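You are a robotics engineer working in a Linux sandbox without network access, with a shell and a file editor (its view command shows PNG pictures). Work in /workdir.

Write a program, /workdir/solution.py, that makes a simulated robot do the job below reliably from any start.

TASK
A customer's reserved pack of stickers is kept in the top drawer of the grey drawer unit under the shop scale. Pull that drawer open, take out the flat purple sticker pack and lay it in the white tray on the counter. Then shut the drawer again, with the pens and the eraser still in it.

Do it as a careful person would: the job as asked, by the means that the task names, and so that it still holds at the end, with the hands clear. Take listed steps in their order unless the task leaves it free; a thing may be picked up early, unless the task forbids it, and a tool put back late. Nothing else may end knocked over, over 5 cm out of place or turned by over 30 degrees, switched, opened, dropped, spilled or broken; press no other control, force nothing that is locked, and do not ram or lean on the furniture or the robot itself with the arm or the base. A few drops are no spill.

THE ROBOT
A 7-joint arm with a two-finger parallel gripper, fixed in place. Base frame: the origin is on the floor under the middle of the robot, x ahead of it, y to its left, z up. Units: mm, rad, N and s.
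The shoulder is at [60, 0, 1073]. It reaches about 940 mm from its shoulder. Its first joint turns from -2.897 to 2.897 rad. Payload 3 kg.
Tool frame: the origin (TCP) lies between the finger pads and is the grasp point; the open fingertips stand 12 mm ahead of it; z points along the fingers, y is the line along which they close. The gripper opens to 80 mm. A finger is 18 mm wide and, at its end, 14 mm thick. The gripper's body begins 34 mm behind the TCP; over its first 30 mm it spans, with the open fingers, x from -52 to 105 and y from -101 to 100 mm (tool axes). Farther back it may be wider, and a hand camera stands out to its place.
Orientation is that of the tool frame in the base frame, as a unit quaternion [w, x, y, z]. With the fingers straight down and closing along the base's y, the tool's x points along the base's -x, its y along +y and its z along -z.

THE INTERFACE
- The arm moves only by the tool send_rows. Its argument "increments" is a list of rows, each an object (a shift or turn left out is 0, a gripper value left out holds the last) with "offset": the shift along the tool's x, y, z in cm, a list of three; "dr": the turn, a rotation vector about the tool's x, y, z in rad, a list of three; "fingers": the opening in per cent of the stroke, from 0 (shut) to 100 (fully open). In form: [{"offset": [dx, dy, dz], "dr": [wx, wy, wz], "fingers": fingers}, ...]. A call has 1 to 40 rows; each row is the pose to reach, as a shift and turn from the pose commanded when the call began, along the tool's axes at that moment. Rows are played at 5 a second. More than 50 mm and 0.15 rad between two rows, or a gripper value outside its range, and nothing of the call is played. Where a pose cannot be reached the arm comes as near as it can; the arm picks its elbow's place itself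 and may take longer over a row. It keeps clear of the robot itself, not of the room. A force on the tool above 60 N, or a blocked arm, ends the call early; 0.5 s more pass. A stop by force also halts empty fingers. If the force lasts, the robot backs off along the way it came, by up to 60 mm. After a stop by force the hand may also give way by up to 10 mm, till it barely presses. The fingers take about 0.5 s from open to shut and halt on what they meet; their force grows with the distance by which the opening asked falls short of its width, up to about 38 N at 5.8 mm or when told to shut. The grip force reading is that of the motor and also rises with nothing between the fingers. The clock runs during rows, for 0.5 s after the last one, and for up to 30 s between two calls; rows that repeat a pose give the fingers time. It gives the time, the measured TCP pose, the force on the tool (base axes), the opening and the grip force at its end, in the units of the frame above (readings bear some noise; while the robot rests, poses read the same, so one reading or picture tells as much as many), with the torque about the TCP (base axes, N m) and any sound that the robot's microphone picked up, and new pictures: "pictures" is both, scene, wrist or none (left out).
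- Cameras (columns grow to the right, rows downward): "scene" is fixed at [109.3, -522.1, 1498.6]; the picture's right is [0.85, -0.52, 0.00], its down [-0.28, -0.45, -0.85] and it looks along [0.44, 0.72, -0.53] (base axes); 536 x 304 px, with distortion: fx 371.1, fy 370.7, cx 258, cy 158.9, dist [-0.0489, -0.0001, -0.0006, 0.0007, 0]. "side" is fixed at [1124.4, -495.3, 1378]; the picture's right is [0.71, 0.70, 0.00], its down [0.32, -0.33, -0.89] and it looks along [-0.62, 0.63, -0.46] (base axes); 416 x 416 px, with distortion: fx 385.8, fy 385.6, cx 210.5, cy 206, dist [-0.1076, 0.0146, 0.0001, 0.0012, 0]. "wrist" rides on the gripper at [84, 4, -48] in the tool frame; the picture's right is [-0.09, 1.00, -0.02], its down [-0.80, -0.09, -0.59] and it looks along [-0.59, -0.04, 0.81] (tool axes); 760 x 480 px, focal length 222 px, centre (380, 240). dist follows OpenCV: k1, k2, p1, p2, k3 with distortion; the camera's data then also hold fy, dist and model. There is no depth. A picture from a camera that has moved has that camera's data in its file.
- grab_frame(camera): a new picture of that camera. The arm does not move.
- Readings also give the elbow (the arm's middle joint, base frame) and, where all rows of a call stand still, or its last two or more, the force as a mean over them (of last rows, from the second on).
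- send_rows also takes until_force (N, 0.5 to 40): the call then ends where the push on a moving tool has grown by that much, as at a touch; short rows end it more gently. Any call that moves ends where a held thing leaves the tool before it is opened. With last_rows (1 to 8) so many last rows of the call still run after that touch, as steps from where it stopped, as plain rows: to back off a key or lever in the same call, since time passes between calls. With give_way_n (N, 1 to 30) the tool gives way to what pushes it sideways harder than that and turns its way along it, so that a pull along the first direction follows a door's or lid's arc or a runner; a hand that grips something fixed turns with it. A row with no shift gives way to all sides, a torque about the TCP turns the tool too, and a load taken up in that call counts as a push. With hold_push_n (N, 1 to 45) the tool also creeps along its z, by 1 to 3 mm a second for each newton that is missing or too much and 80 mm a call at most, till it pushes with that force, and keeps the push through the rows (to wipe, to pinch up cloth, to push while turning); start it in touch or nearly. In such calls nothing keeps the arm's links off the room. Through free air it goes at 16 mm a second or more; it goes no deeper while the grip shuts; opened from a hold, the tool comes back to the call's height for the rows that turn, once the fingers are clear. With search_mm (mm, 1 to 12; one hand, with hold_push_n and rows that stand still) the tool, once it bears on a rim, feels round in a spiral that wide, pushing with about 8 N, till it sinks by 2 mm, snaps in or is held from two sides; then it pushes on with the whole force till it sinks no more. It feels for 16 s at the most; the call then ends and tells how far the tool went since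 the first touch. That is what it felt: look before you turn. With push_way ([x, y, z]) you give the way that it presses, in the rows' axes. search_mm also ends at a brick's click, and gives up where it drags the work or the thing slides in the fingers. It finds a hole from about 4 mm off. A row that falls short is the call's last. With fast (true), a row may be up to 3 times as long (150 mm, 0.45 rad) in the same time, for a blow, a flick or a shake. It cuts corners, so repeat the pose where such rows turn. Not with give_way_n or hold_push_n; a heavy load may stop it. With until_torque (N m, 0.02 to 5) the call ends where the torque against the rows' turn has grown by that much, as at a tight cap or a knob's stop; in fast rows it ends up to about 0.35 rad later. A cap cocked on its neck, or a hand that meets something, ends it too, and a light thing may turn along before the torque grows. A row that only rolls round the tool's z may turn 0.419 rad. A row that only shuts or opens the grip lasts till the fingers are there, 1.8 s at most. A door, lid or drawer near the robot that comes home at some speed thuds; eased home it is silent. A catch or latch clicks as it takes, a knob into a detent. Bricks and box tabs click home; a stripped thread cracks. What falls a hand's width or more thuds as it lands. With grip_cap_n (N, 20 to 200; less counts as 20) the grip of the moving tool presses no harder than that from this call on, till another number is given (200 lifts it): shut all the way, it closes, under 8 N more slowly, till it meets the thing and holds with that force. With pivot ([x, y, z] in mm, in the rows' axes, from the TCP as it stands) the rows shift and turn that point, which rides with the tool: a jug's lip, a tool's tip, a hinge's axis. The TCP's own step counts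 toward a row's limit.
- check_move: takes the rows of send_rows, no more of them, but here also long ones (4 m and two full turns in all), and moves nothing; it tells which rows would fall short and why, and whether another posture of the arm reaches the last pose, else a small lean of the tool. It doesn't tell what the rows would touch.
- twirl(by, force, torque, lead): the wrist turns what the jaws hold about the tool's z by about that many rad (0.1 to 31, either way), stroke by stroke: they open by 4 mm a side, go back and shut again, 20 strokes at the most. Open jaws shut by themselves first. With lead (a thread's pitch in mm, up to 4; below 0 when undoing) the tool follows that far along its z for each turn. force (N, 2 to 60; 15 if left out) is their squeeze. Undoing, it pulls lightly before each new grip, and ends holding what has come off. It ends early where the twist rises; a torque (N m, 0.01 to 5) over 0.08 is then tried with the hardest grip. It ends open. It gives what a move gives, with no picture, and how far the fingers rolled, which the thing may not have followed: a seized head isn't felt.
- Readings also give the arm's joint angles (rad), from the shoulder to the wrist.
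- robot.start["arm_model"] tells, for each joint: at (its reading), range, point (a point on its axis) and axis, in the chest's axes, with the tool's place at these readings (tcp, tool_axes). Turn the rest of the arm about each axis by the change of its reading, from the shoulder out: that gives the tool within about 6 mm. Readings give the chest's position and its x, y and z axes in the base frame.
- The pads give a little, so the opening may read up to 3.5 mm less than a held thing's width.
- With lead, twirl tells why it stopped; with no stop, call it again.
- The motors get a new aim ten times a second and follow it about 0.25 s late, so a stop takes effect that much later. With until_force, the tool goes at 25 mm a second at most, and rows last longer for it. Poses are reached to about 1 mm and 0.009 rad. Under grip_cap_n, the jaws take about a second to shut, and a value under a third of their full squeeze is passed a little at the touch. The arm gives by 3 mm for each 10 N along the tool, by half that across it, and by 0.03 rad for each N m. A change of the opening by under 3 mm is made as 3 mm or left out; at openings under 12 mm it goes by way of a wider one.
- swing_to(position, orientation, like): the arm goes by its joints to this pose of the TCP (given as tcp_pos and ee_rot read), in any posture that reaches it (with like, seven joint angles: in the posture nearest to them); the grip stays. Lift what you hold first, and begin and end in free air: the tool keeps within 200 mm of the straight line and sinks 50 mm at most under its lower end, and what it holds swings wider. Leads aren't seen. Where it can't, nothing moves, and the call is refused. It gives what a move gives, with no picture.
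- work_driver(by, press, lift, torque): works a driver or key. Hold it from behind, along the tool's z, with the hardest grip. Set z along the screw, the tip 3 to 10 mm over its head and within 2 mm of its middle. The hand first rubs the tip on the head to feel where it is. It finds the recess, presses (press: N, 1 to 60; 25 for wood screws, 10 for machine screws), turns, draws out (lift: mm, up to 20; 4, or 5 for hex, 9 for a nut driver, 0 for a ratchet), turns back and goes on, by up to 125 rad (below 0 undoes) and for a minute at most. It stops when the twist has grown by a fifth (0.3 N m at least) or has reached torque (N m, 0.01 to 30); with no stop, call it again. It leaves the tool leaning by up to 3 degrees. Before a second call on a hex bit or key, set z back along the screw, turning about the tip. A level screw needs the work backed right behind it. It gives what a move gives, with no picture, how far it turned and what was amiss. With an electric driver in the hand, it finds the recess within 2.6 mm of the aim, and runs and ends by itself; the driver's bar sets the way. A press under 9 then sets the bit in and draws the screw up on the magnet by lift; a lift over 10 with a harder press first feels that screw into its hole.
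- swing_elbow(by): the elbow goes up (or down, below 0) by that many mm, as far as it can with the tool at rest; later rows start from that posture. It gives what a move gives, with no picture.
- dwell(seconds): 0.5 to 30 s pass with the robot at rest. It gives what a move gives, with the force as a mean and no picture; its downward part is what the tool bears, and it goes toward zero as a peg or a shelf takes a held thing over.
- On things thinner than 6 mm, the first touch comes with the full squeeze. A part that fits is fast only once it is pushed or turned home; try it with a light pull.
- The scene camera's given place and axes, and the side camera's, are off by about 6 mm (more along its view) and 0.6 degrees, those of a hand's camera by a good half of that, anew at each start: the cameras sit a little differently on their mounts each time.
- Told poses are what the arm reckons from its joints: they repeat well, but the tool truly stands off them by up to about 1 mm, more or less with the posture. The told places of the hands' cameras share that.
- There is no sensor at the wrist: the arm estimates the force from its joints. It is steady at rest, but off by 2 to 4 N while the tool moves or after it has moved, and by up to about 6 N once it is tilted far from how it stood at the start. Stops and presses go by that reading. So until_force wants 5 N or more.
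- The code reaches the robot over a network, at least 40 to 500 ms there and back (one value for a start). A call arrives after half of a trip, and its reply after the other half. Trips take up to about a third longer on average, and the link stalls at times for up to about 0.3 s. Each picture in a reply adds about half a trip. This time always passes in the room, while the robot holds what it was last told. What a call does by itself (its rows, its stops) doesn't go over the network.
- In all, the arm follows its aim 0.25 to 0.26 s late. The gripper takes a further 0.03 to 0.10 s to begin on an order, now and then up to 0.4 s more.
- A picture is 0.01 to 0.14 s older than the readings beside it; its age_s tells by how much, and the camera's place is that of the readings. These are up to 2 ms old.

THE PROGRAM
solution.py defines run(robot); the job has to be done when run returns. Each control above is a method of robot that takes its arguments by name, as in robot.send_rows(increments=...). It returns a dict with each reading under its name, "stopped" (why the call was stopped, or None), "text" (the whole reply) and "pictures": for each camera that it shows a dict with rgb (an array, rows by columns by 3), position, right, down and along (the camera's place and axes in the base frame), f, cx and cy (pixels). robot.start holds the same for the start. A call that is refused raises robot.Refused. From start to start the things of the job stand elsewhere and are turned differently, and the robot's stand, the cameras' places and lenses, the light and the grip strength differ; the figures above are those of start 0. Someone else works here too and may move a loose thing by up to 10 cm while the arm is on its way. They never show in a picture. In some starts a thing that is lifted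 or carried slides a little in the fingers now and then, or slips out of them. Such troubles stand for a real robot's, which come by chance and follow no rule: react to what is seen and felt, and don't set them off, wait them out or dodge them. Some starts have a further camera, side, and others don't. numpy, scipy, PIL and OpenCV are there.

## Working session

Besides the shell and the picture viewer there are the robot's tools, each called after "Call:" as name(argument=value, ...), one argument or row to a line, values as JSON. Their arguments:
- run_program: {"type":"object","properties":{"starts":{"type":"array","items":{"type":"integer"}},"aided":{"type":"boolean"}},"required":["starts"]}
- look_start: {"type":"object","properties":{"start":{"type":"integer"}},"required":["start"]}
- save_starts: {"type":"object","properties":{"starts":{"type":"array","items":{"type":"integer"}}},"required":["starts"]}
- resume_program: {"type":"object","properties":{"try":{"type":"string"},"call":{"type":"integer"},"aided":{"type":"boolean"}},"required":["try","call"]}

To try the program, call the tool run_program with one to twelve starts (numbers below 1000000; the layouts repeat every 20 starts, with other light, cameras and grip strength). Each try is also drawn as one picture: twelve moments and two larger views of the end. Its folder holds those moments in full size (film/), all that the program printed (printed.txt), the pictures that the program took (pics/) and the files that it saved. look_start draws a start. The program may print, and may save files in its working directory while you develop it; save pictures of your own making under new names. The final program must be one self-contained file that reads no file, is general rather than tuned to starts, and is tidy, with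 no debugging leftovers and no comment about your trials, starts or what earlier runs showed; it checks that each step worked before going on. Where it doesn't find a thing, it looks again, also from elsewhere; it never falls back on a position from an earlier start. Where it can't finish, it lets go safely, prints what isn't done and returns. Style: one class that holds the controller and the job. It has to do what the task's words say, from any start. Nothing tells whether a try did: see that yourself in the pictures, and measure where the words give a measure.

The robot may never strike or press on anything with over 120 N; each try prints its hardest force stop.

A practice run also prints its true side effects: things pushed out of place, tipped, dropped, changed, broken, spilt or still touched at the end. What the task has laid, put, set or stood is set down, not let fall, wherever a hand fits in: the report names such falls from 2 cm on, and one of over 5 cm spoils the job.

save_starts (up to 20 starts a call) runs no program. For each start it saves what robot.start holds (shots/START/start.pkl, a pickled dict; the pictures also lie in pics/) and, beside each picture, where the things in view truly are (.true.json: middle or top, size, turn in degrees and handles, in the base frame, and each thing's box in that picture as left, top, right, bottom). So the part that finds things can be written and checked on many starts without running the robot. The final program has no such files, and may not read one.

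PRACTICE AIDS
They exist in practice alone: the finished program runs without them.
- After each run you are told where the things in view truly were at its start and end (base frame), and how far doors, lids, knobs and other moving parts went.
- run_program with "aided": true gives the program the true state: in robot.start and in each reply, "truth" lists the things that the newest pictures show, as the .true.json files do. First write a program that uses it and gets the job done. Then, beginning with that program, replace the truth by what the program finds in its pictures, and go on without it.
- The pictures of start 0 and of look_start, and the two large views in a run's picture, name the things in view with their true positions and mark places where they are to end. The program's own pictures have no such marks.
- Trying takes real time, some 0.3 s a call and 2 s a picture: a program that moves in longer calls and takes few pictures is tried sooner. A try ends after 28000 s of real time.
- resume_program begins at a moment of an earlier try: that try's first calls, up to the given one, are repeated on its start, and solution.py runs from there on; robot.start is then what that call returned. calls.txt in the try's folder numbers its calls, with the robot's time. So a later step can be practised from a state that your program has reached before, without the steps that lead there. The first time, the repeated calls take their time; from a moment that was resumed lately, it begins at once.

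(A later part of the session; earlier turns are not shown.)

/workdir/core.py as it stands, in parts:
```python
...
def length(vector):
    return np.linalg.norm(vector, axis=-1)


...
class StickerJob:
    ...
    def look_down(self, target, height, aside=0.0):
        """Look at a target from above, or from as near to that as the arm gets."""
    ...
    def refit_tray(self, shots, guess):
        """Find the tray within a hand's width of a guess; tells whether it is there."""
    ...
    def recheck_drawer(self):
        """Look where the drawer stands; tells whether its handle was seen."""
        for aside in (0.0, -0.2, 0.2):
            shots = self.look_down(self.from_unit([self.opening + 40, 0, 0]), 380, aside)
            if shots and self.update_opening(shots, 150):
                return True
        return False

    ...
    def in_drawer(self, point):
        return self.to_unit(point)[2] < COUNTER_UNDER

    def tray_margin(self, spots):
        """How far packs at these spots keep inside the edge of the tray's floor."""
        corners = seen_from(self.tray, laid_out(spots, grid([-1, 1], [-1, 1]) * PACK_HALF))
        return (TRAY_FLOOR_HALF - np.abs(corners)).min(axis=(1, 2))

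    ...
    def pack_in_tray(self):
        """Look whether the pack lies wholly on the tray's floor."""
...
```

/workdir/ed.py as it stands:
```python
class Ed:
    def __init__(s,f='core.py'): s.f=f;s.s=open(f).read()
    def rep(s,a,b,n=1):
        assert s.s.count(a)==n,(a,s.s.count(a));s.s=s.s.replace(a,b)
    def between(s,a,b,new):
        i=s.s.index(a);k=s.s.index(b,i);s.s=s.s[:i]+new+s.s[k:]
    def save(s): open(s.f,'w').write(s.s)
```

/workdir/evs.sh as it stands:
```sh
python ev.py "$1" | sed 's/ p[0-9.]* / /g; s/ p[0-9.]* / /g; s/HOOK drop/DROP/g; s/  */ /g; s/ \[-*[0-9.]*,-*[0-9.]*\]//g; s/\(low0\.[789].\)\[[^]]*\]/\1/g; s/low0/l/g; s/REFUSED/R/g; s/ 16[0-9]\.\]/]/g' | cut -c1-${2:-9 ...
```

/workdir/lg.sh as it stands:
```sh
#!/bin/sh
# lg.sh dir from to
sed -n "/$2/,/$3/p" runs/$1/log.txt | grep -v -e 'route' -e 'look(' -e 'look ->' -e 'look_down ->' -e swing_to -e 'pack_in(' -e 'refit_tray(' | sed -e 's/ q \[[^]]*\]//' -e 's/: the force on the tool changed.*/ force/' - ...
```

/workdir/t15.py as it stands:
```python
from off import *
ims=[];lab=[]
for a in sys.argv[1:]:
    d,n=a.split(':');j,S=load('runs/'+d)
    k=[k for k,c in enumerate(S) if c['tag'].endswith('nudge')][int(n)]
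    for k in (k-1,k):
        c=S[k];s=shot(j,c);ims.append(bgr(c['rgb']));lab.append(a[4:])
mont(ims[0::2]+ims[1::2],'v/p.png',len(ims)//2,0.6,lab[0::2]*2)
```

```bash
cd /workdir && sed -n 830,1300p core.py
```

```text
        if self.opening < 170:
            raise RuntimeError("the drawer did not come out far enough")

    def open_further(self):
        """Draw the drawer out by its panel, where the handle comes too near the robot."""
        goal = self.free_travel()
        return goal > self.opening + 15 and self.slide_drawer("panel", goal)

    def shut_drawer(self):
        for _ in range(3):
            if self.opening > 230 and self.plan_slide("handle", 0.0)[0] > 0:
                self.slide_drawer("panel", 200.0)
            self.slide_drawer("handle", 0.0)
            if self.recheck_drawer() and self.opening < 10:
                return
        raise RuntimeError("the drawer still stands open")

    # ------------------------------------------------------------------ the pack

    def has_pack(self):
        return abs(self.width - 2 * PACK_HALF[1] + 1) < 5

    def in_drawer(self, point):
        return self.to_unit(point)[2] < COUNTER_UNDER

    def tray_margin(self, spots):
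        """How far packs at these spots keep inside the edge of the tray's floor."""
        corners = seen_from(self.tray, laid_out(spots, grid([-1, 1], [-1, 1]) * PACK_HALF))
        return (TRAY_FLOOR_HALF - np.abs(corners)).min(axis=(1, 2))

    def past_rim(self, points):
        """How far points lie outside the tray's rim, below zero inside it."""
        return (np.abs(seen_from(self.tray, points)) - TRAY_HALF).max(axis=-1)

    def overhang(self, tcp, heading):
        """How far a hand reaches past the tray and the counter's edge, among the other goods."""
        tips = laid_out(np.c_[tcp, heading], np.array([[-self.lens[0] - 22, 0], [56, 0],
                                                       [0, 101], [0, -101]]))
        return np.minimum(self.past_rim(tips), -70 - self.to_unit(tips)[..., 0]).max(axis=1).clip(0)

    def plan_placing(self, lead, tilt, twist):
        """Where in the tray to lay a pack whose middle is lead ahead of the TCP.

        Gives the TCP's spot, the hand's tilt and a cost, which is infinite out of reach.
        """
        places = laid_out(self.tray[None], grid(ticks(-105, 105, 15), ticks(-70, 70, 10)))[0]
        headings = self.tray[3] + np.arange(24) * np.pi / 12
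        spots = np.c_[np.repeat(places, len(headings), axis=0), np.tile(headings, len(places))]
        margin = self.tray_margin(spots)
        spots, margin = spots[margin > 4], margin[margin > 4]
        heading = spots[:, 3]
        tcp = spots[:, :3] - lead * level(heading)
        cost = (60 * np.exp(-margin / 18) + 0.5 * self.overhang(tcp, heading)
                + 1.5 * np.abs(self.twist(tcp, heading) - twist))
        cost[self.to_unit(tcp)[:, 0] > COUNTER_EDGE - 8] = np.inf
        leans = np.minimum(tilt + ticks(-0.24, 0.24, 0.12), 0.24)
        costs = np.array([np.where(self.within_reach(tcp, heading, lean, 45),
                                   cost + 300 * abs(lean - tilt), np.inf) for lean in leans])
        k, i = np.unravel_index(costs.argmin(), costs.shape)
        return np.r_[tcp[i], heading[i]], leans[k], costs[k, i]

    def clutter(self, shots, points):
        """How uneven the ground looks over each row of points."""
        spread = [np.ptp(self.sample(shot, layer, points), axis=1)
                  for shot in shots for layer in ("light", "red")]
        return np.clip(np.nan_to_num(spread) - 0.15, 0, 0.4).sum(axis=0)

    def miss_cost(self, tcp, heading):
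        """A cost for hand poses that are like ones that have failed."""
        cost = 0.0
        for miss in self.misses:
            apart = length(tcp - miss[:3])
            cost += 50 * np.exp(-apart / 20) + 15 * np.cos(heading - miss[3]) * (apart < 70)
        return cost

    def plan_grasp(self, pack, shots=()):
        """The best grasp across the pack's thick part, as (TCP's spot, lead, tilt), or None."""
        along, flip, tilt = grid(ticks(-40, 20, 7.5), [0, np.pi], ticks(-0.36, 0.24, 0.12)).T
        heading = pack[3] + flip
        tool = downward(heading, tilt)
        tcp = pack[:3] + np.outer(along, level(pack[3])) + UP * (FINGERTIP - PACK_THICK / 2 + 1)
        lead = -along * np.cos(flip)
        gap = np.minimum.reduce([self.hand_gap(tcp + UP * rise, tool) for rise in (0, 30, 60, 90)])
        cost = (0.004 * (along + 8) ** 2 + 25 * np.abs(tilt) + 60 * np.exp(-gap.clip(0) / 8)
                + self.miss_cost(tcp, heading))
        if not self.in_drawer(pack[:3]):
            jaws = laid_out(np.c_[tcp, heading], grid([-9, 9], np.r_[-54:-29:4, 30:55:4]))
            rim = np.abs(self.past_rim(jaws) + 2).min(axis=1)
            cost += 0.5 * self.overhang(tcp, heading) + 80 * np.exp(-rim / 8)
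            gap = np.minimum(gap, rim)
        if shots:
            cost += 10 * length(tool[..., 0] - self.tool[:, 0])
            for side in (-1, 1):
                bed = grid(ticks(-14, 14, 4), side * ticks(38, 58, 4))
                cost += 60 * self.clutter(shots, laid_out(np.c_[tcp - 6 * UP, heading], bed))
        cost[(gap < 5) | ~self.within_reach(tcp, heading, tilt, HOVER)] = np.inf
        best, best_cost = None, np.inf
        for i in np.argsort(cost):
            if cost[i] >= best_cost:
                break
            placing = self.plan_placing(lead[i], tilt[i], self.twist(tcp[i], heading[i]))[2]
            if cost[i] + placing < best_cost:
                best, best_cost = (np.r_[tcp[i], heading[i]], lead[i], tilt[i]), cost[i] + placing
        return best

    def hover_over(self, spot, tilt):
        """Bring the downward hand over a spot; tells whether it got there."""
        tcp, tool = spot[:3] + HOVER * UP, downward(spot[3], tilt)
        if length(tcp - self.tcp) < 30 and length(rotvec(tool @ self.tool.T)) < 0.15:
            return not self.glide(tcp, tool, until_force=12)
        return self.travel(self.postures(tcp, tool))

    def lift_clear(self):
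        """Lift the empty hand straight out of the drawer or the tray."""
        if self.in_drawer(self.tcp):
            self.glide(np.r_[self.tcp[:2], self.home[2] + COUNTER_TOP], until_force=15)
        else:
            self.glide(self.tcp + 35 * UP, step=10)
            self.rise_to(self.home[2] + COUNTER_TOP + HOVER + 25)

    def close_in(self, spot, tilt, pack):
        """Sink to just above a spot; tells whether the pack still lies where it was seen."""
        self.glide(spot[:3] + 30 * UP, downward(spot[3], tilt), until_force=8)
        seen, score = self.refine([self.snap()], PACK, [pack], (4, 4, 0, 0.04), least=0.4)[0]
        in_place = (np.abs(seen_from(np.r_[pack[:3], spot[3]], seen[:3])) < (18, 8)).all()
        return in_place and score > max(0.3, 0.5 - 0.07 * len(self.misses))

    def touch_down(self, tcp):
        """Sink gently past a place until something is met; gives how far above it that was."""
        for force in (5, 7):
            self.glide(tcp - 12 * UP, step=2.5, until_force=force)
            if self.tcp[2] < tcp[2] + 7:
                break
        return self.tcp[2] - tcp[2]

    def free_strokes(self, pack, shots):
        """Short slides that take the pack towards open ground, the least hindered first."""
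        size, heading = grid([22, 45], np.arange(16) * np.pi / 8).T
        ends = pack + np.c_[size[:, None] * level(heading), np.zeros_like(size)]
        if self.in_drawer(pack[:3]):
            goal = self.from_unit([0.6 * (self.opening + BOX_FRONT), 0, 0])
        elif self.past_rim(pack[:3]) < 0:
            goal, ends = self.tray, ends[size == size.min()]
        else:
            goal = self.from_unit([COUNTER_EDGE - 50, self.to_unit(self.tray[:3])[1] / 3, 0])
            brink = max(COUNTER_EDGE - 35, self.to_unit(pack[:3])[0] - 10)
            ends = ends[self.to_unit(ends[:, :3])[:, 0] < brink]
        ground = laid_out(ends, grid(ticks(-80, 80, 10), ticks(-55, 55, 10)))
        patches = ground.reshape(-1, 1, 3) + grid([-5, 0, 5], [-5, 0, 5], [0])
        beside = (np.abs(seen_from(pack, ground)) > PACK_HALF + 12).any(axis=2)
        hindrance = (self.clutter(shots, patches).reshape(beside.shape) * beside).sum(axis=1)
        return (ends - pack)[np.argsort(length(ends[:, :2] - goal[:2]) + 5 * hindrance), :3]

    def plan_nudge(self, pack, stroke):
        """Where shut fingers press on the pack to slide it: (TCP's spot, tilt), or None."""
        trials = grid(ticks(-72, 72, 18), [-20, 0, 20], np.arange(24) * np.pi / 12,
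                      [-0.6, -0.4, -0.2, 0, 0.15, 0.3])
        along, across, heading, tilt = trials.T
        tool = downward(heading, tilt)
        tips = laid_out(pack[None], trials[:, :2])[0]
        tcp = tips - FINGERTIP * tool[..., 2] + np.outer(3 + PAD_FACE * np.abs(np.sin(tilt)), UP)
        gap = np.minimum.reduce([self.hand_gap(tcp + shift, tool)
                                 for shift in (0, 40 * UP, 80 * UP, stroke, stroke + 60 * UP)])
        cost = (0.01 * (along + 10) ** 2 + 0.4 * np.abs(across) + 40 * np.abs(tilt)
                + 60 * np.exp(-gap.clip(0) / 10) + self.miss_cost(tcp, heading))
        if not self.in_drawer(pack[:3]):
            cost += self.overhang(tcp, heading) + 150 * np.exp(-np.abs(self.past_rim(tips)) / 20)
            cost[self.to_unit(tips)[:, 0] > COUNTER_EDGE - 10] = np.inf
        cost[(gap < 6) | ~self.within_reach(tcp, heading, tilt, HOVER)] = np.inf
        i = cost.argmin()
        return None if np.isinf(cost[i]) else (np.r_[tcp[i], heading[i]], tilt[i])

    def nudge(self, pack, shots):
        """Slide the pack away from what keeps the fingers from it; tells if it was in reach."""
        for stroke in self.free_strokes(pack, shots)[:3]:
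            plan = self.plan_nudge(pack, stroke)
            if plan is not None and self.hover_over(*plan):
                break
        else:
            return False
        self.set_fingers(0)
        if self.close_in(*plan, pack):
            lowest = -11 if self.in_drawer(pack[:3]) else -5
            if lowest < self.touch_down(plan[0][:3]) < 25:
                self.glide(self.tcp + stroke, step=3, hold_push_n=9,
                           push_way=(-UP @ self.tool).tolist())
        else:
            self.misses.append(plan[0])
        self.lift_clear()
        self.set_fingers(80)
        if self.in_drawer(pack[:3]):
            self.recheck_drawer()
        return True

    def make_room(self, pack, shots):
        """Free a pack that cannot be taken as it lies, by the drawer if that will do."""
        deep = self.in_drawer(pack[:3]) and self.to_unit(pack[:3])[0] < 130
        if not (deep and self.open_further() or self.nudge(pack, shots)):
            self.decoys.append(pack[:3])

    def aim(self, pack):
        """Hover over the pack until two looks agree; gives its spot and the grasp, or None."""
        shots = []
        for tolerance in (0, 5, 10, 15, 15):
            grasp = self.plan_grasp(pack, shots)
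            if grasp is None or not self.hover_over(grasp[0], grasp[2]):
                break
            spot, lead, tilt = grasp
            before, shots = pack, [self.snap()]
            pack, score = self.pack_in(shots, around(before))
            if score < max(0.45, 0.55 - 0.05 * len(self.decoys)):
                self.decoys.append(before[:3])
                return None
            shift = pack[:3] - before[:3]
            if length(shift) < tolerance and np.cos(pack[3] - before[3]) > 0.997:
                return pack, (spot + np.r_[shift, 0], lead, tilt)
        self.misses.append(pack if grasp is None else grasp[0])
        return None

    def pick(self, pack):
        """Take the pack from where it was seen; gives (lead, tilt), or None to look again."""
        aimed = self.aim(pack)
        if aimed is None:
            return None
        pack, (spot, lead, tilt) = aimed
        leeway = min(7 + 4 * len(self.misses), 23)    # the pack may rest on something
        if self.close_in(spot, tilt, pack) and self.touch_down(spot[:3]) < leeway:
            self.glide(self.tcp + 1.5 * UP)
            self.set_fingers(0, grip_cap_n=22)
            if self.has_pack():
                self.holding, self.misses = "pack", []
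                return lead, tilt
            self.set_fingers(80)
        self.misses.append(spot)
        self.lift_clear()
        return None

    def carry(self, places, heading, tilt):
        """Carry the pack through places while turning to a heading; tells if it is still held."""
        corners = np.array([self.tcp, *places])
        run = np.r_[0, np.cumsum(length(np.diff(corners, axis=0)) + 1e-6)]
        start, lean = self.attitude()
        bearings = np.unwrap(heading_of(corners - self.shoulder))
        turn = (bearings[-1] - bearings[0]
                + self.twist(corners[-1], heading) - self.twist(self.tcp, start))
        count = int(max(run[-1] / 18, abs(turn) / 0.085)) + 2
        poses = [(np.array([np.interp(part * run[-1], run, axis) for axis in corners.T]),
                  downward(start + turn * part, lean + (tilt - lean) * part))
                 for part in (1 - np.cos(np.arange(1, count + 1) * np.pi / count)) / 2]
        stopped = self.follow(poses)
        if stopped:
            self.read(self.robot.dwell(seconds=0.5))
        if self.has_pack() and length(self.tcp - corners[-1]) > 12:
            raise RuntimeError("the arm was held up while carrying the sticker pack")
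        return self.has_pack()

    def tray_below(self):
        """Look whether the tray's rim runs beside the held pack where it should."""
        spots = self.tray + grid([-6, 0, 6], [-6, 0, 6], [0], [0])
        return self.match([self.plan_view(self.snap())], RIM, spots, least=0.18).max() > 0.65

    def track_tray(self):
        """Find a shifted tray from low over it, rolling the hand to see past the held pack."""
        tcp, tool = self.tcp, self.tool
        views = []
        for roll in np.clip([-0.8, 0.8, 0.0], self.joint_low[6] + 0.1 - self.joints[6],
                            self.joint_high[6] - 0.1 - self.joints[6]):
            self.glide(tcp + 25 * UP, rotation(-roll * UP) @ tool, until_force=15)
            views.append(self.plan_view(self.snap()))
        guesses = self.peaks(views, RIM, around(self.tray, 6), 3, least=0.25)
        spot, score = self.refine(views, RIM, guesses, (4, 4, 0, 0.03), least=0.25)[0]
        if score > 0.55:
            self.tray = spot

    def bring_over_tray(self, lead, tilt):
        """Carry the pack low over drawer and counter to the tray; tells if it is still held."""
        height = self.tray[2] + 42
        from_drawer = self.in_drawer(self.tcp)
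        self.glide(np.r_[self.tcp[:2], height], step=12)
        if not self.has_pack():
            return False
        if self.tcp[2] < height - 8:
            raise RuntimeError("the sticker pack could not be lifted")
        twist = self.twist(self.tcp, self.attitude()[0])
        spot, lean, cost = self.plan_placing(lead, tilt, twist)
        if np.isinf(cost):
            raise RuntimeError("the tray is out of reach")
        places = [spot[:3]]
        if from_drawer:
            side = np.clip(self.to_unit(spot[:3])[1], 70 - BOX_HALF, BOX_HALF - 70)
            places[:0] = self.from_unit([[45, 0.5 * side, 0], [-22, 0.7 * side, 0], [-55, side, 0]])
        return self.carry([np.r_[place[:2], height] for place in places], spot[3], lean)

    def place(self, lead, tilt):
        """Set the held pack down on the tray's floor; tells whether it got there."""
        floor = self.tray[2] - TRAY_RIM + FINGERTIP + 3
        if not self.bring_over_tray(lead, tilt):
            return False
        above = self.tcp
        if not self.tray_below() or self.touch_down(np.r_[above[:2], floor]) > 13:
            self.glide(above, step=12)
            if self.has_pack():
                self.track_tray()
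            if self.bring_over_tray(lead, tilt):
                self.touch_down(np.r_[self.tcp[:2], floor])
        return self.has_pack()

    def pack_in_tray(self):
        """Look whether the pack lies wholly on the tray's floor."""
        for aside in (0.0, -0.15, 0.15):
            shots = self.look_down(self.tray[:3], 300, aside)
            if self.refit_tray(shots, self.tray):
                pack, score = self.pack_in(shots, around(self.tray - (0, 0, TRAY_RIM / 2, 0)))
                if score > 0.5:
                    return self.tray_margin(pack[None])[0] > -3
        return False

    def move_pack(self):
        """Get the pack into the tray, taking it up again until it has been set down there."""
        patience = 2
        for _ in range(25):
            pack, shots = self.find_pack()
            if pack is None:
                if not self.open_further():
                    raise RuntimeError("the sticker pack was not found within reach")
            elif len(self.misses) >= patience or self.plan_grasp(pack) is None:
                if self.tray_margin(pack[None])[0] > -10 and self.pack_in_tray():
                    return
                patience = len(self.misses) + 2
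                self.make_room(pack, shots)
            elif (grip := self.pick(pack)) is not None:
                patience = 2
                set_down = self.place(*grip)
                self.let_go()
                if set_down and self.pack_in_tray():
                    return
        raise RuntimeError("the sticker pack kept getting away")

    # ------------------------------------------------------------------ the job

    def survey(self):
        self.set_fingers(80)
        shots = self.find_unit()
        self.find_tray(shots + self.measure_unit(shots)[:1])

    def attempt(self, step, what):
        """Run a step; where it fails, let go and say so."""
        try:
            step()
            return True
        except (RuntimeError, self.robot.Refused) as trouble:
            print(f"Not done: {what} ({trouble}).")
            if self.holding == "pack" and self.has_pack():
                self.glide(np.r_[self.tcp[:2], self.home[2] + BOX_FLOOR], until_force=6)
            self.let_go()
            return False

    def run(self):
        if self.attempt(self.survey, "the whole job"):
            if self.attempt(self.open_drawer, "opening the drawer and moving the sticker pack"):
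                self.attempt(self.move_pack, "laying the sticker pack in the tray")
            self.attempt(self.shut_drawer, "shutting the drawer")


def run(robot):
    StickerJob(robot).run()
```

```bash
cd /workdir && cp core.py core_before_fix1.py && cat > e30.py <<'EOF'
from ed import Ed
e = Ed()
e.rep('''        self.holding = None     # "drawer", "pack" or None
''', '''        self.tray_drag = 0.0    # how far the tray has slid along with the pack
        self.holding = None     # "drawer", "pack" or None
''')
e.rep('''        """Slide the pack away from what keeps the fingers from it; tells if it was in reach."""
''', '''        """Slide the pack away from what keeps the fingers from it; tells if it was in reach."""
        if self.tray_drag > 25:
            raise RuntimeError("the sticker pack is caught on the tray's rim")
''')
e.rep('''        if self.in_drawer(pack[:3]):
            self.recheck_drawer()
        return True

''', '''        if self.in_drawer(pack[:3]):
            self.recheck_drawer()
        else:
            before = self.tray
            self.refit_tray(self.look_down(before[:3], 320), before)
            along = (self.tray - before)[:3] @ stroke / length(stroke)
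            self.tray_drag += np.clip(along, 0, length(stroke))
        return True

''')
e.rep('''    def pack_in_tray(self):
        """Look whether the pack lies wholly on the tray's floor."""
''', '''    def pack_in_tray(self, slack):
        """Look whether the pack lies on the tray's floor, with some slack at its edge."""
''')
e.rep('''self.tray_margin(pack[None])[0] > -3
''', '''self.tray_margin(pack[None])[0] > -slack
''')
e.rep('''if self.tray_margin(pack[None])[0] > -10 and self.pack_in_tray():''',
      '''if self.tray_margin(pack[None])[0] > -15 and self.pack_in_tray(slack=9):''')
e.rep('''if set_down and self.pack_in_tray():''', '''if set_down and self.pack_in_tray(slack=3):''')
e.save()
EOF
python e30.py && cat mk.sh && cat hook5.py && grep -n "pack_in_tray" dev.py hook*.py; ./mk.sh hook5.py; awk 'length>100' core.py
```

```text
#!/bin/sh
cat core.py dev.py $1 > solution.py
def HOOK(j):
    # drops near the tray's rim
    rng = np.random.default_rng(int(abs(j.robot.start["pictures"]["wrist"]["rgb"].astype(int).sum())))
    follow = j.follow; left = [2]
    def f(poses, width=None, **k):
        if j.robot.stack and j.robot.stack[-1] == "carry" and left[0] and width is None:
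            left[0] -= 1
            P = (np.abs(seen_from(j.tray, np.array([p for p, _ in poses]))) - TRAY_HALF).max(axis=1)
            n = np.abs(P - (rng.uniform(0, 45) if left[0] else rng.uniform(-45, 0))).argmin()
            follow(poses[:n + 1])
            _log("HOOK drop", j.to_unit(j.tcp).round())
            follow([(j.tcp, j.tool)] * 3, 80)
            return True
        return follow(poses, width, **k)
    j.follow = f
dev.py:65:           "recheck_drawer slide_drawer push_home open_further shut_drawer plan_grasp nudge pick carry place track_tray route refine aim pack_in_tray").split():
```

Call:
run_program(
  starts=[64,65,71,72],
  aided=true,
)

```text
start 64: the program ran to its end; ended at 281 s after 111 calls; force stops 0; side effects: none; picture: runs/023_start64/film.png
truly, at the start (base frame, mm): top supply unit drawer middle [811.0, 392.0, 776.0], slid to 83.9 (shut 0.0, open 475.0); sticker pack middle [744.0, 459.0, 764.0], turned 123.0 degrees; weighing tray top [388.0, 840.0, 900.0], turned 123.0 degrees; weighing tray middle [388.0, 840.0, 906.0], turned 123.0 degrees
truly, at the end (base frame, mm): top supply unit drawer middle [877.0, 444.0, 776.0], slid to 0.0 (shut 0.0, open 475.0); sticker pack middle [434.0, 783.0, 917.0], turned -94.0 degrees; weighing tray top [370.0, 872.0, 900.0], turned 122.0 degrees; shop scale tare button middle [997.0, 277.0, 961.0], slid to -0.0 (shut 0.0, open 2.0); shop scale middle [1011.0, 432.0, 1107.0], turned -28.0 degrees
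truly, parts that move: top supply unit drawer slides from 0 (shut) to 475 (open) mm: 83.9 at the start, -0 to 448.6 on the way, 0 at the end; shop scale tare button slides from 0 (shut) to 2 (open) mm: -0 at the start, -0 to -0 on the way, -0 at the end; second supply unit drawer slides from 0 (shut) to 475 (open) mm: 0 at the start, 0 to 0 on the way, 0 at the end; supply cupboard door turns from 0 (shut) to 108 (open) degrees: 0 at the start, 0 to 0 on the way, 0 at the end; third supply unit drawer slides from 0 (shut) to 475 (open) mm: 0 at the start, 0 to 0 on the way, 0 at the end
Not done: laying the sticker pack in the tray (the sticker pack is caught on the tray's rim).

start 65: the program ran to its end; ended at 299 s after 144 calls; force stops 0; side effects: none; picture: runs/023_start65/film.png
truly, at the start (base frame, mm): top supply unit drawer middle [689.0, 617.0, 772.0], slid to 54.8 (shut 0.0, open 475.0); sticker pack middle [651.0, 537.0, 760.0], turned -177.0 degrees; weighing tray top [123.0, 565.0, 896.0], turned -142.0 degrees; weighing tray middle [123.0, 565.0, 902.0], turned -142.0 degrees
truly, at the end (base frame, mm): top supply unit drawer middle [689.0, 672.0, 772.0], slid to 0.1 (shut 0.0, open 475.0); sticker pack middle [210.0, 553.0, 904.0], turned -52.0 degrees; weighing tray top [113.0, 573.0, 896.0], turned -142.0 degrees; shop scale middle [756.0, 769.0, 1103.0], turned 58.0 degrees
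truly, parts that move: top supply unit drawer slides from 0 (shut) to 475 (open) mm: 54.8 at the start, 0.1 to 446.6 on the way, 0.1 at the end; second supply unit drawer slides from 0 (shut) to 475 (open) mm: 0 at the start, 0 to 0 on the way, 0 at the end; third supply unit drawer slides from 0 (shut) to 475 (open) mm: 0 at the start, 0 to 0 on the way, 0 at the end

start 71: the program ran to its end; ended at 358 s after 181 calls; force stops 0; side effects: none; picture: runs/023_start71/film.png
truly, at the start (base frame, mm): top supply unit drawer middle [895.0, 380.0, 786.0], slid to 27.4 (shut 0.0, open 475.0); weighing tray top [579.0, 599.0, 910.0], turned 114.0 degrees
truly, at the end (base frame, mm): top supply unit drawer middle [915.0, 397.0, 786.0], slid to 0.3 (shut 0.0, open 475.0); sticker pack middle [561.0, 588.0, 918.0], turned -156.0 degrees; weighing tray top [581.0, 600.0, 910.0], turned 114.0 degrees; shop scale tare button middle [951.0, 266.0, 971.0], slid to -0.0 (shut 0.0, open 2.0); shop scale middle [1033.0, 397.0, 1117.0], turned -55.0 degrees
truly, parts that move: top supply unit drawer slides from 0 (shut) to 475 (open) mm: 27.4 at the start, 0.3 to 442.8 on the way, 0.3 at the end; shop scale tare button slides from 0 (shut) to 2 (open) mm: -0 at the start, -0 to -0 on the way, -0 at the end; second supply unit drawer slides from 0 (shut) to 475 (open) mm: 0 at the start, 0 to 0 on the way, 0 at the end; third supply unit drawer slides from 0 (shut) to 475 (open) mm: 0 at the start, 0 to 0 on the way, 0 at the end

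start 72: the program ran to its end; ended at 222 s after 112 calls; force stops 0; side effects: none; picture: runs/023_start72/film.png
truly, at the start (base frame, mm): top supply unit drawer middle [617.0, 674.0, 770.0], slid to 0.0 (shut 0.0, open 475.0); weighing tray top [255.0, 587.0, 894.0], turned 154.0 degrees
truly, at the end (base frame, mm): top supply unit drawer middle [617.0, 674.0, 770.0], slid to 0.0 (shut 0.0, open 475.0); sticker pack middle [251.0, 578.0, 902.0], turned -115.0 degrees; weighing tray top [255.0, 588.0, 894.0], turned 154.0 degrees; shop scale tare button middle [767.0, 625.0, 955.0], slid to -0.0 (shut 0.0, open 2.0); shop scale middle [705.0, 768.0, 1101.0], turned 1.0 degrees; weighing tray middle [255.0, 588.0, 900.0], turned 154.0 degrees
truly, parts that move: top supply unit drawer slides from 0 (shut) to 475 (open) mm: 0 at the start, 0 to 442.6 on the way, 0 at the end; shop scale tare button slides from 0 (shut) to 2 (open) mm: -0 at the start, -0 to -0 on the way, -0 at the end; second supply unit drawer slides from 0 (shut) to 475 (open) mm: 0 at the start, 0 to 0 on the way, 0 at the end; third supply unit drawer slides from 0 (shut) to 475 (open) mm: 0 at the start, 0 to 0 on the way, 0 at the end
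```

```bash
cd /workdir && ./evs.sh '023*' 1200; python t15.py 023_start64:0 023_start64:1 2>&1 | tail -3
```

```text
023_start64 g.62 g.68 g.68 g.91 F p.69@212,-95,-29 A l.81 w58.8 SLIP[ -68. -463.6 163.5] DROP [ -68. -464.] F NUDGE l.66[2.7 1.4] F NUDGE l.66[ 3.1 -1.9] F p.20 NUDGE <click> home Not done: laying the sticker pack in the tray (the sticker pack is caught on the tray's rim).
023_start65 g.45 g.52 g.57 g.86 F p.71@277,-45,-29 A l.83 w58.7 DROP [ -91. -405.] F A l.25[17.2 -5.7] None F A l.82 w59.0 DROP [-107. -473.] F V p.62@-120,-457,112 NUDGE l.65[ 2.8 -4.8] F V p.60@-125,-464,112 NUDGE l.62[ 3.3 -3.5] F V p.70@-133,-482,112 <click> home 
023_start71 g.74 g.76 g.79 g.92 F p.74@245,-60,-29 A l.88 w58.9 DROP [ -60. -196.] F p.59@-48,-163,113 A None F A l.50[-7.8 -0.5] w60.5 DROP [ -59. -236.] F A l.49[ 9.4 -4.1] None F A p.56 l.50[ 7.1 -5.6] None F p.60 p.60 NUDGE l.59[ 3.7 -1.3] F p.57@-29,-131,113 A l.79 w60.5 t1.00 V p.83@-89,-372,114 <click> home 
023_start72 g.42 g.60 g.63 g.94 notray F p.92@255,-16,-29 A l.88 w58.8 DROP [ -60. -192.] F p.94@-21,-152,113 A l.84 w58.8 DROP [ -59. -242.] F A l.75 w58.8 t1.00 V p.89@-112,-355,114 <click> home 
```

View /workdir/runs/023_start64/film.png

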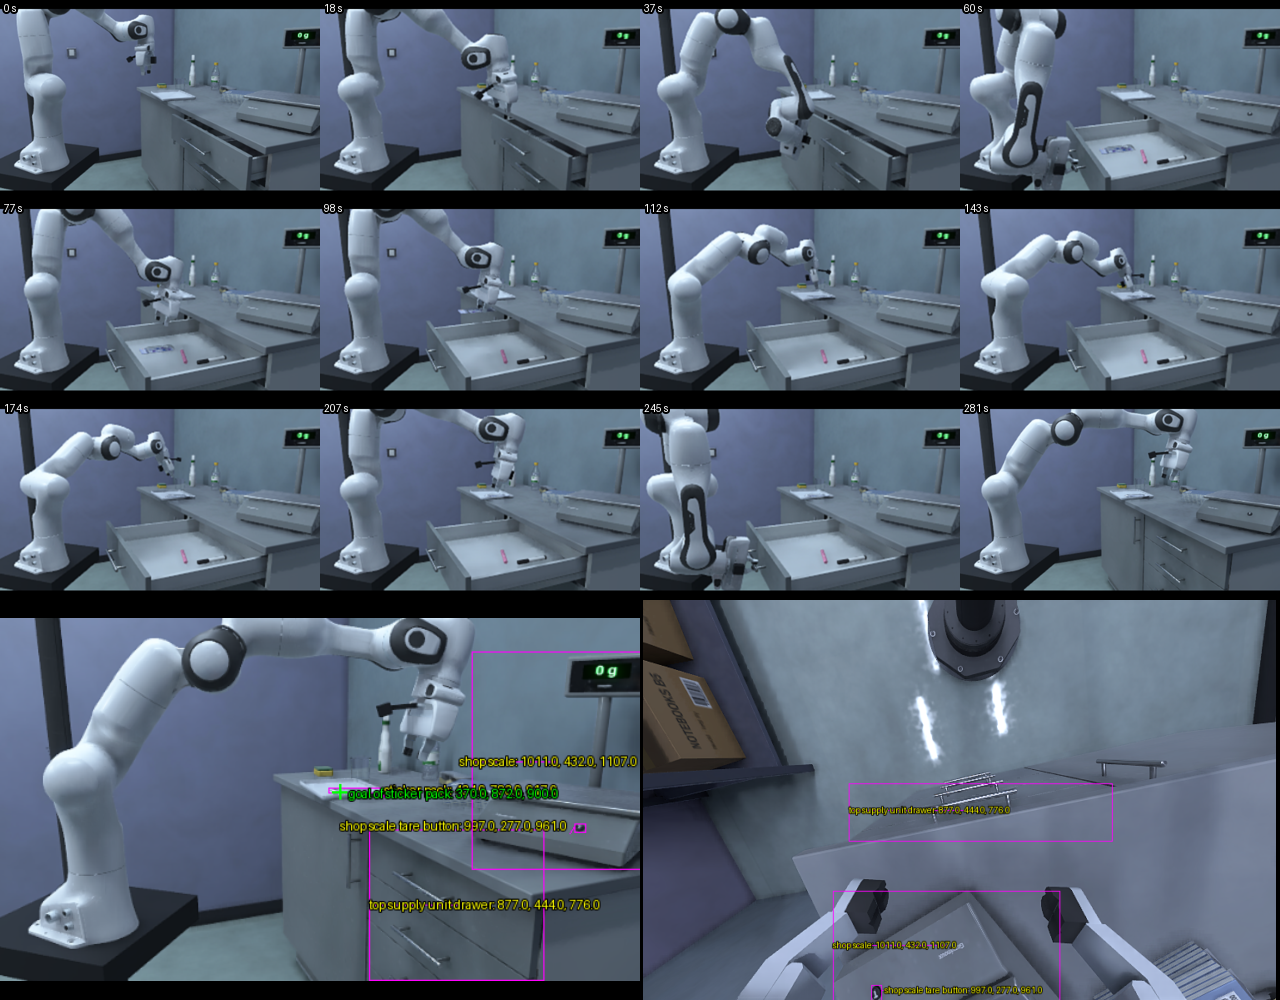

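View /workdir/v/p.png

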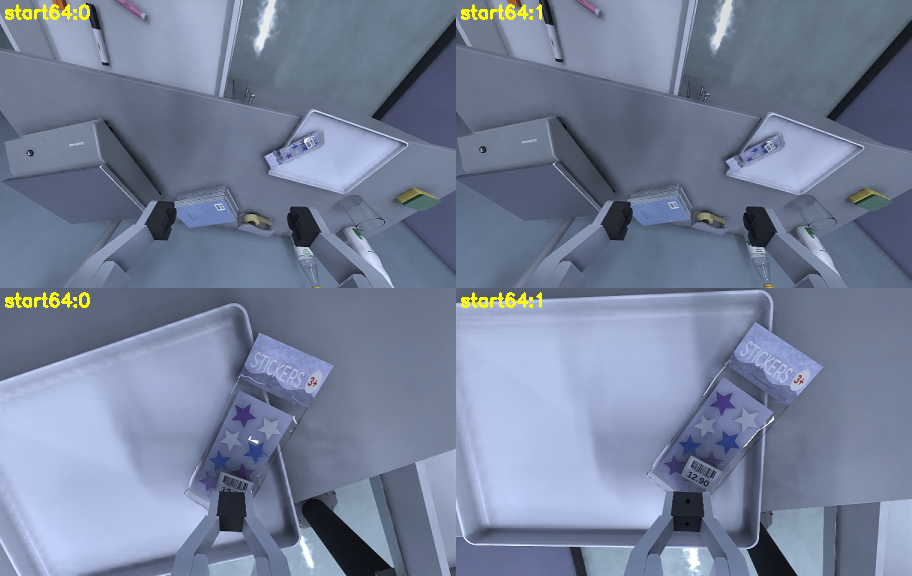

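```bash
cd /workdir && ./lg.sh 023_start64 'carry' 'shut_drawer' | cut -c1-220 | head -80; cat dev.py
```

```text
 carry([[589.25 332.08 957.03],[619.57 401.83 957.03],[612.04 464.67 957.03],[412.21 746.77 957.03]],3.72,-0.24)
 #43 rows 31 t=105 u [ -68. -463.6 163.5] w 47.2 F [3.4, 0.1, 0.0] STOP stopped in row 31: the held thing left the tool; the commanded pose is now the measured one
HOOK drop [ -68. -464. 164.]
 #44 rows 3 t=107 u [ -68. -463.6 163.5] w 80.0 F [2.6, 0.2, 0.6] 
 #45 dwell {'seconds': 0.5} t=109 u [ -68. -463.6 163.5] w 80.0 F [2.7, 0.2, 0.7] 
 carry -> False 
place -> False 
let_go()
 #46 rows 3 t=110 u [ -68. -463.6 163.5] w 80.0 F [2.5, 0.3, 0.8] 
 #47 rows 4 t=112 u [ -68.4 -463.4 198.7] w 80.0 F [1.3, 2.1, 0.0] 
 #48 rows 5 t=114 u [ -17.1 -443.1 259.5] w 80.0 F [-0.1, -0.2, -2.7] 
let_go -> None 
find_pack()
 look_down([532.47 172.68 757.48],380,0.00)
 #52 snap 11 
 update_opening([shot],60) -> False opening 445.6 TRUE now 447.8 home [-5.2 -0.5 -0.5] yaw 0.1
 search purple 0.22 0.20 0.19
 pack_in -> [[721.41 125.4 764.48 2.49],0.22] u[ 69. 154. -29.] ERR [ 367.9 -558.2] dz -154 yaw 152.9
 look_down([555.78 581.15 906.25],320,0.00)
 #54 snap 12 
 update_opening([shot],60) -> False opening 445.6 TRUE now 447.8 home [-5.2 -0.5 -0.5] yaw 0.1
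 search light 0.94 0.94 0.44
 refit_tray -> True ERR [-0.7 -6.7] yaw -0.9
 search purple 0.59 0.59 0.42
 pack_in -> [[454.77 739.05 906.48 6.22],0.59] u[-101. -493. 113.] ERR [-1.2 -0.2] dz -12 yaw 6.1
find_pack -> [[454.77 739.05 906.48 6.22],[shot]] 
plan_grasp([454.77 739.05 906.48 6.22]) -> None 
nudge([454.77 739.05 906.48 6.22],[shot])
 #56 rows 3 t=138 u [ -70.8 -519.4 260.3] w 0.0 F [-0.6, -1.8, -0.6] 
 #57 rows 20 {'until_force': 8} t=142 u [ -70.1 -518.8 161. ] w 0.0 F [0.4, 0.8, -1.1] 
 #58 snap 13 
 search purple 0.66 moved [2.7 1.4]
 #59 rows 17 {'until_force': 5} t=146 u [ -70.3 -519. 141.8] w 0.0 F [1.0, -0.3, 1.0] STOP stopped in row 10 force
 #60 rows 10 {'until_force': 7} t=148 u [ -70.2 -519.1 141.7] w 0.0 F [0.7, 0.2, 0.7] STOP stopped in row 4 force
 #61 rows 8 {'hold_push_n': 9, 'push_way': [-0.3912355613017369, -0.00253574712977242, 0.9202870777966019]} t=150 u [ -76.4 -540.1 140.4] w 0.0 F [0.0, -0.7, 8.6] 
 #62 rows 4 t=152 u [ -76.1 -540.4 170.3] w 0.0 F [0.0, -0.3, 0.3] 
 #63 rows 7 t=154 u [ 9.2 -495.7 258.1] w 0.0 F [1.3, -1.2, -0.5] 
 #64 rows 3 t=156 u [ 8.9 -496. 259.5] w 80.0 F [1.7, -1.4, -0.3] 
 look_down([387.29 833.27 915.03],320)
 #66 snap 14 
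 search light 0.97 0.97 0.58
 refit_tray -> True ERR [-1.5 -6.1] yaw -0.0
nudge -> True 
find_pack()
 look_down([532.47 172.68 757.48],380,0.00)
 #68 snap 15 
 update_opening([shot],60) -> False opening 445.6 TRUE now 447.8 home [-5.2 -0.5 -0.5] yaw 0.1
 search purple 0.22 0.21 0.21
 pack_in -> [[698.71 127.86 764.48 5.45],0.22] u[ 86. 138. -29.] ERR [ 295.5 -618. ] dz -153 yaw -43.7
 look_down([554.48 588.18 906.25],320,0.00)
 #70 snap 16 
 update_opening([shot],60) -> False opening 445.6 TRUE now 447.8 home [-5.2 -0.5 -0.5] yaw 0.1
 search light 0.97 0.97 0.44
 refit_tray -> True ERR [-4. -7.5] yaw -0.1
 search purple 0.59 0.59 0.41
 pack_in -> [[447.43 766.2 906.48 0. ],0.59] u[-112. -519. 113.] ERR [0.3 1.2] dz -11 yaw 4.1
find_pack -> [[447.43 766.2 906.48 0. ],[shot]] 
plan_grasp([447.43 766.2 906.48 0. ]) -> None 
nudge([447.43 766.2 906.48 0. ],[shot])
 #72 rows 3 t=180 u [ -65.6 -553.1 260.5] w 0.0 F [-0.9, -0.3, -0.6] 
 #73 rows 20 {'until_force': 8} t=185 u [ -65.4 -552.7 160.5] w 0.0 F [1.7, -0.1, -0.4] 
 #74 snap 17 
 search purple 0.66 moved [ 3.1 -1.9]
 #75 rows 17 {'until_force': 5} t=189 u [ -65. -552.8 139. ] w 0.0 F [1.5, -0.3, 0.7] STOP stopped in row 12 force
 #76 rows 9 {'until_force': 7} t=191 u [ -65.5 -552.9 139. ] w 0.0 F [2.0, -0.1, 0.8] STOP stopped in row 4 force
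 #77 rows 8 {'hold_push_n': 9, 'push_way': [-0.38971598362662146, 0.0009511506224940819, 0.9209346053973801]} t=193 u [ -63.2 -574.3 138.5] w 0.2 F [1.2, -0.3, 7.3] 
 #78 rows 4 t=195 u [ -62.8 -573.9 167.6] w 0.0 F [0.4, 1.4, -1.1] 
 #79 rows 7 t=197 u [ 23.9 -525. 258.3] w 0.0 F [0.9, -0.5, 0.1] 
 #80 rows 3 t=199 u [ 23.9 -525.4 258.9] w 80.0 F [0.9, -0.3, 0.7] 
 look_down([378.98 848.5 915.03],320)
 #82 snap 18 
 search light 0.97 0.97 0.87
 refit_tray -> True ERR [-2.7 -7. ] yaw -0.2
nudge -> True 
find_pack()
 look_down([532.47 172.68 757.48],380,0.00)
 #84 snap 19 
 update_opening([shot],60) -> False opening 445.6 TRUE now 447.8 home [-5.2 -0.5 -0.5] yaw 0.1
 search purple 0.22 0.21 0.21
 pack_in -> [[720.85 125.09 764.48 2.48],0.22] u[ 70. 154. -29.] ERR [ 332. -636.3] dz -153 yaw 146.0


# ---------------- development logging (not part of the final program)
import pickle as _pickle, time as _time, traceback as _tb
np.set_printoptions(precision=2, suppress=True, linewidth=220)
_LOG = []
_SHOTS = []
def _log(*a): _LOG.append(" ".join(str(x) for x in a))
def _short(x):
    if isinstance(x, np.ndarray): return str(x) if x.size <= 9 and x.ndim == 1 else "arr%s" % (x.shape,)
    if isinstance(x, dict): return "shot"
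    if isinstance(x, (list, tuple)): return "[" + ",".join(_short(y) for y in x[:4]) + "]"
    if isinstance(x, (float, np.floating)): return "%.2f" % x
    return str(x)[:40]
class _Proxy:
    def __init__(s, r):
        s.r = r; s.start = r.start; s.Refused = r.Refused; s.n = 0; s.truth = {}; s.depth = 0; s.keep(r.start); s.stack = []
    def keep(s, rep):
        for t in rep.get("truth") or []: s.truth.setdefault(t["name"], {}).update(t)
    def __getattr__(s, name):
        f = getattr(s.r, name)
        def g(**k):
            s.n += 1
            o = {a: b for a, b in k.items() if a not in ("increments", "position", "orientation", "like", "camera")}
            try: rep = f(**k)
            except s.Refused as e:
                _log("  " * s.depth + "#%d" % s.n, name, "REFUSED", str(e)[:300]); raise
            s.keep(rep)
            if "tcp_pos" in rep:
                j = s.job; p = np.array(rep["tcp_pos"]); q = np.array(rep["joint angles"])
                snd = [l for l in rep["text"].split("\n") if "sound" in l.lower() or "heard" in l.lower()]
                _log("  " * s.depth + "#%d" % s.n, name, len(k.get("increments", [])) or "", o or "", "t=%.0f" % rep["clock"],
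                     "u" if j.home is not None else "b", (j.to_unit(p) if j.home is not None else p).round(1), "w", rep["width"], "F", rep["wrist_force"], "q", q,
                     "dq %.2f" % np.abs(q - k["like"]).max() if "like" in k else "", "STOP " + str(rep["stopped"])[:200] if rep["stopped"] else "", *snd)
            return rep
        return g
def _wrap(name):
    f = getattr(StickerJob, name)
    def g(self, *a, **k):
        r = self.robot; at = len(_LOG); _log("  " * r.depth + name + "(" + ",".join(_short(x) for x in a) + ")"); r.depth += 1; r.stack.append(name); t = _time.process_time()
        try: res = f(self, *a, **k)
        finally: r.depth -= 1; r.stack.pop()
        if name == "refine": _LOG[at] = "  " * r.depth + "search " + a[1][0] + " " + " ".join("%.2f" % x[1] for x in res[:3]) + (" moved %s" % seen_from(a[2][0], res[0][0][:3]).round(1) if len(a[2]) == 1 else ""); return res
        if name == "route": _LOG[at] = "  " * r.depth + "route %s" % (res and len(res)); return res
        txt = " -> " + _short(res) + " (%.1fs)" % (_time.process_time() - t) + _check(self, name, res)
        if len(_LOG) == at + 1: _LOG[at] += txt
        else: _log("  " * r.depth + name + txt)
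        return res
    setattr(StickerJob, name, g)
def _check(j, name, res):
    T = j.robot.truth; o = ""
    if name in ("update_opening", "place_unit", "slide_drawer", "shift_drawer"): o += " opening %.1f" % j.opening
    try:
        if name in ("place_unit", "update_opening"):
            D = T["top supply unit drawer"]; h = np.array(D["handles"][0]); a = (h - D["centre"]) * (1, 1, 0); a /= length(a)
            o += " TRUE now %.1f home %s yaw %.1f" % (D["now"], j.to_unit(h - a * D["now"]).round(1), np.degrees(j.axes[1] @ a))
        if name == "pack_in" and res[0] is not None:
            res = res[0]; o += " u%s" % j.to_unit(res[:3]).round()
            P = T["sticker pack"]; o += " ERR %s dz %.0f yaw %.1f" % (seen_from(np.r_[P["centre"], np.radians(P["yaw"] + 90)], res[:3]).round(1), res[2] - P["centre"][2], (np.degrees(res[3]) - P["yaw"] + 90) % 360 - 180)
        if name == "refit_tray" and res or name == "track_tray":
            P = T["weighing tray"]; o += " ERR %s yaw %.1f" % ((j.tray[:2] - P["top"][:2]).round(1), (np.degrees(j.tray[3]) - P["yaw"] + 90) % 180 - 90)
    except (KeyError, TypeError): pass
    return o
for _n in ("look look_down top_handle place_unit find_unit measure_unit update_opening tray_in refit_tray find_tray pack_in find_pack plan_slide take_hold shift_drawer let_go "
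           "recheck_drawer slide_drawer push_home open_further shut_drawer plan_grasp nudge pick carry place track_tray route refine aim pack_in_tray").split():
    if hasattr(StickerJob, _n): _wrap(_n)
_snap = StickerJob.snap
def _snap2(self):
    import copy
    s = _snap(self); r = self.robot
    c = {k: s[k] for k in ("position", "right", "down", "along", "f", "cx", "cy")}
    c.update(png=cv2.imencode(".png", s["rgb"])[1], p=self.tcp, R=self.tool, width=self.width, holding=self.holding, truth=copy.deepcopy(r.truth), tag="/".join(r.stack), n=r.n, q=self.joints,
             state=copy.deepcopy({k: getattr(self, k) for k in ("home", "axes", "opening", "tray", "lens")}))
    _SHOTS.append(c)
    _log("  " * r.depth + "#%d snap %d" % (r.n, len(_SHOTS) - 1), "lens", self.lens, "tray %.2f" % self.match([self.plan_view(s)], RIM, self.tray + grid([-6, 0, 6], [-6, 0, 6], [0], [0]), least=0.18).max() if self.holding == "pack" else "")
    return s
StickerJob.snap = _snap2
def run(robot):
    r = _Proxy(robot); j = r.job = StickerJob(r)
    try:
        HOOK(j)
        j.run()
    except Exception:
        _log(_tb.format_exc()); print(_tb.format_exc()[-200:])
    open("log.txt", "w").write("\n".join(_LOG) + "\n")
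    _pickle.dump((robot.start, _SHOTS), open("shots.pkl", "wb"))
def HOOK(j): pass
```

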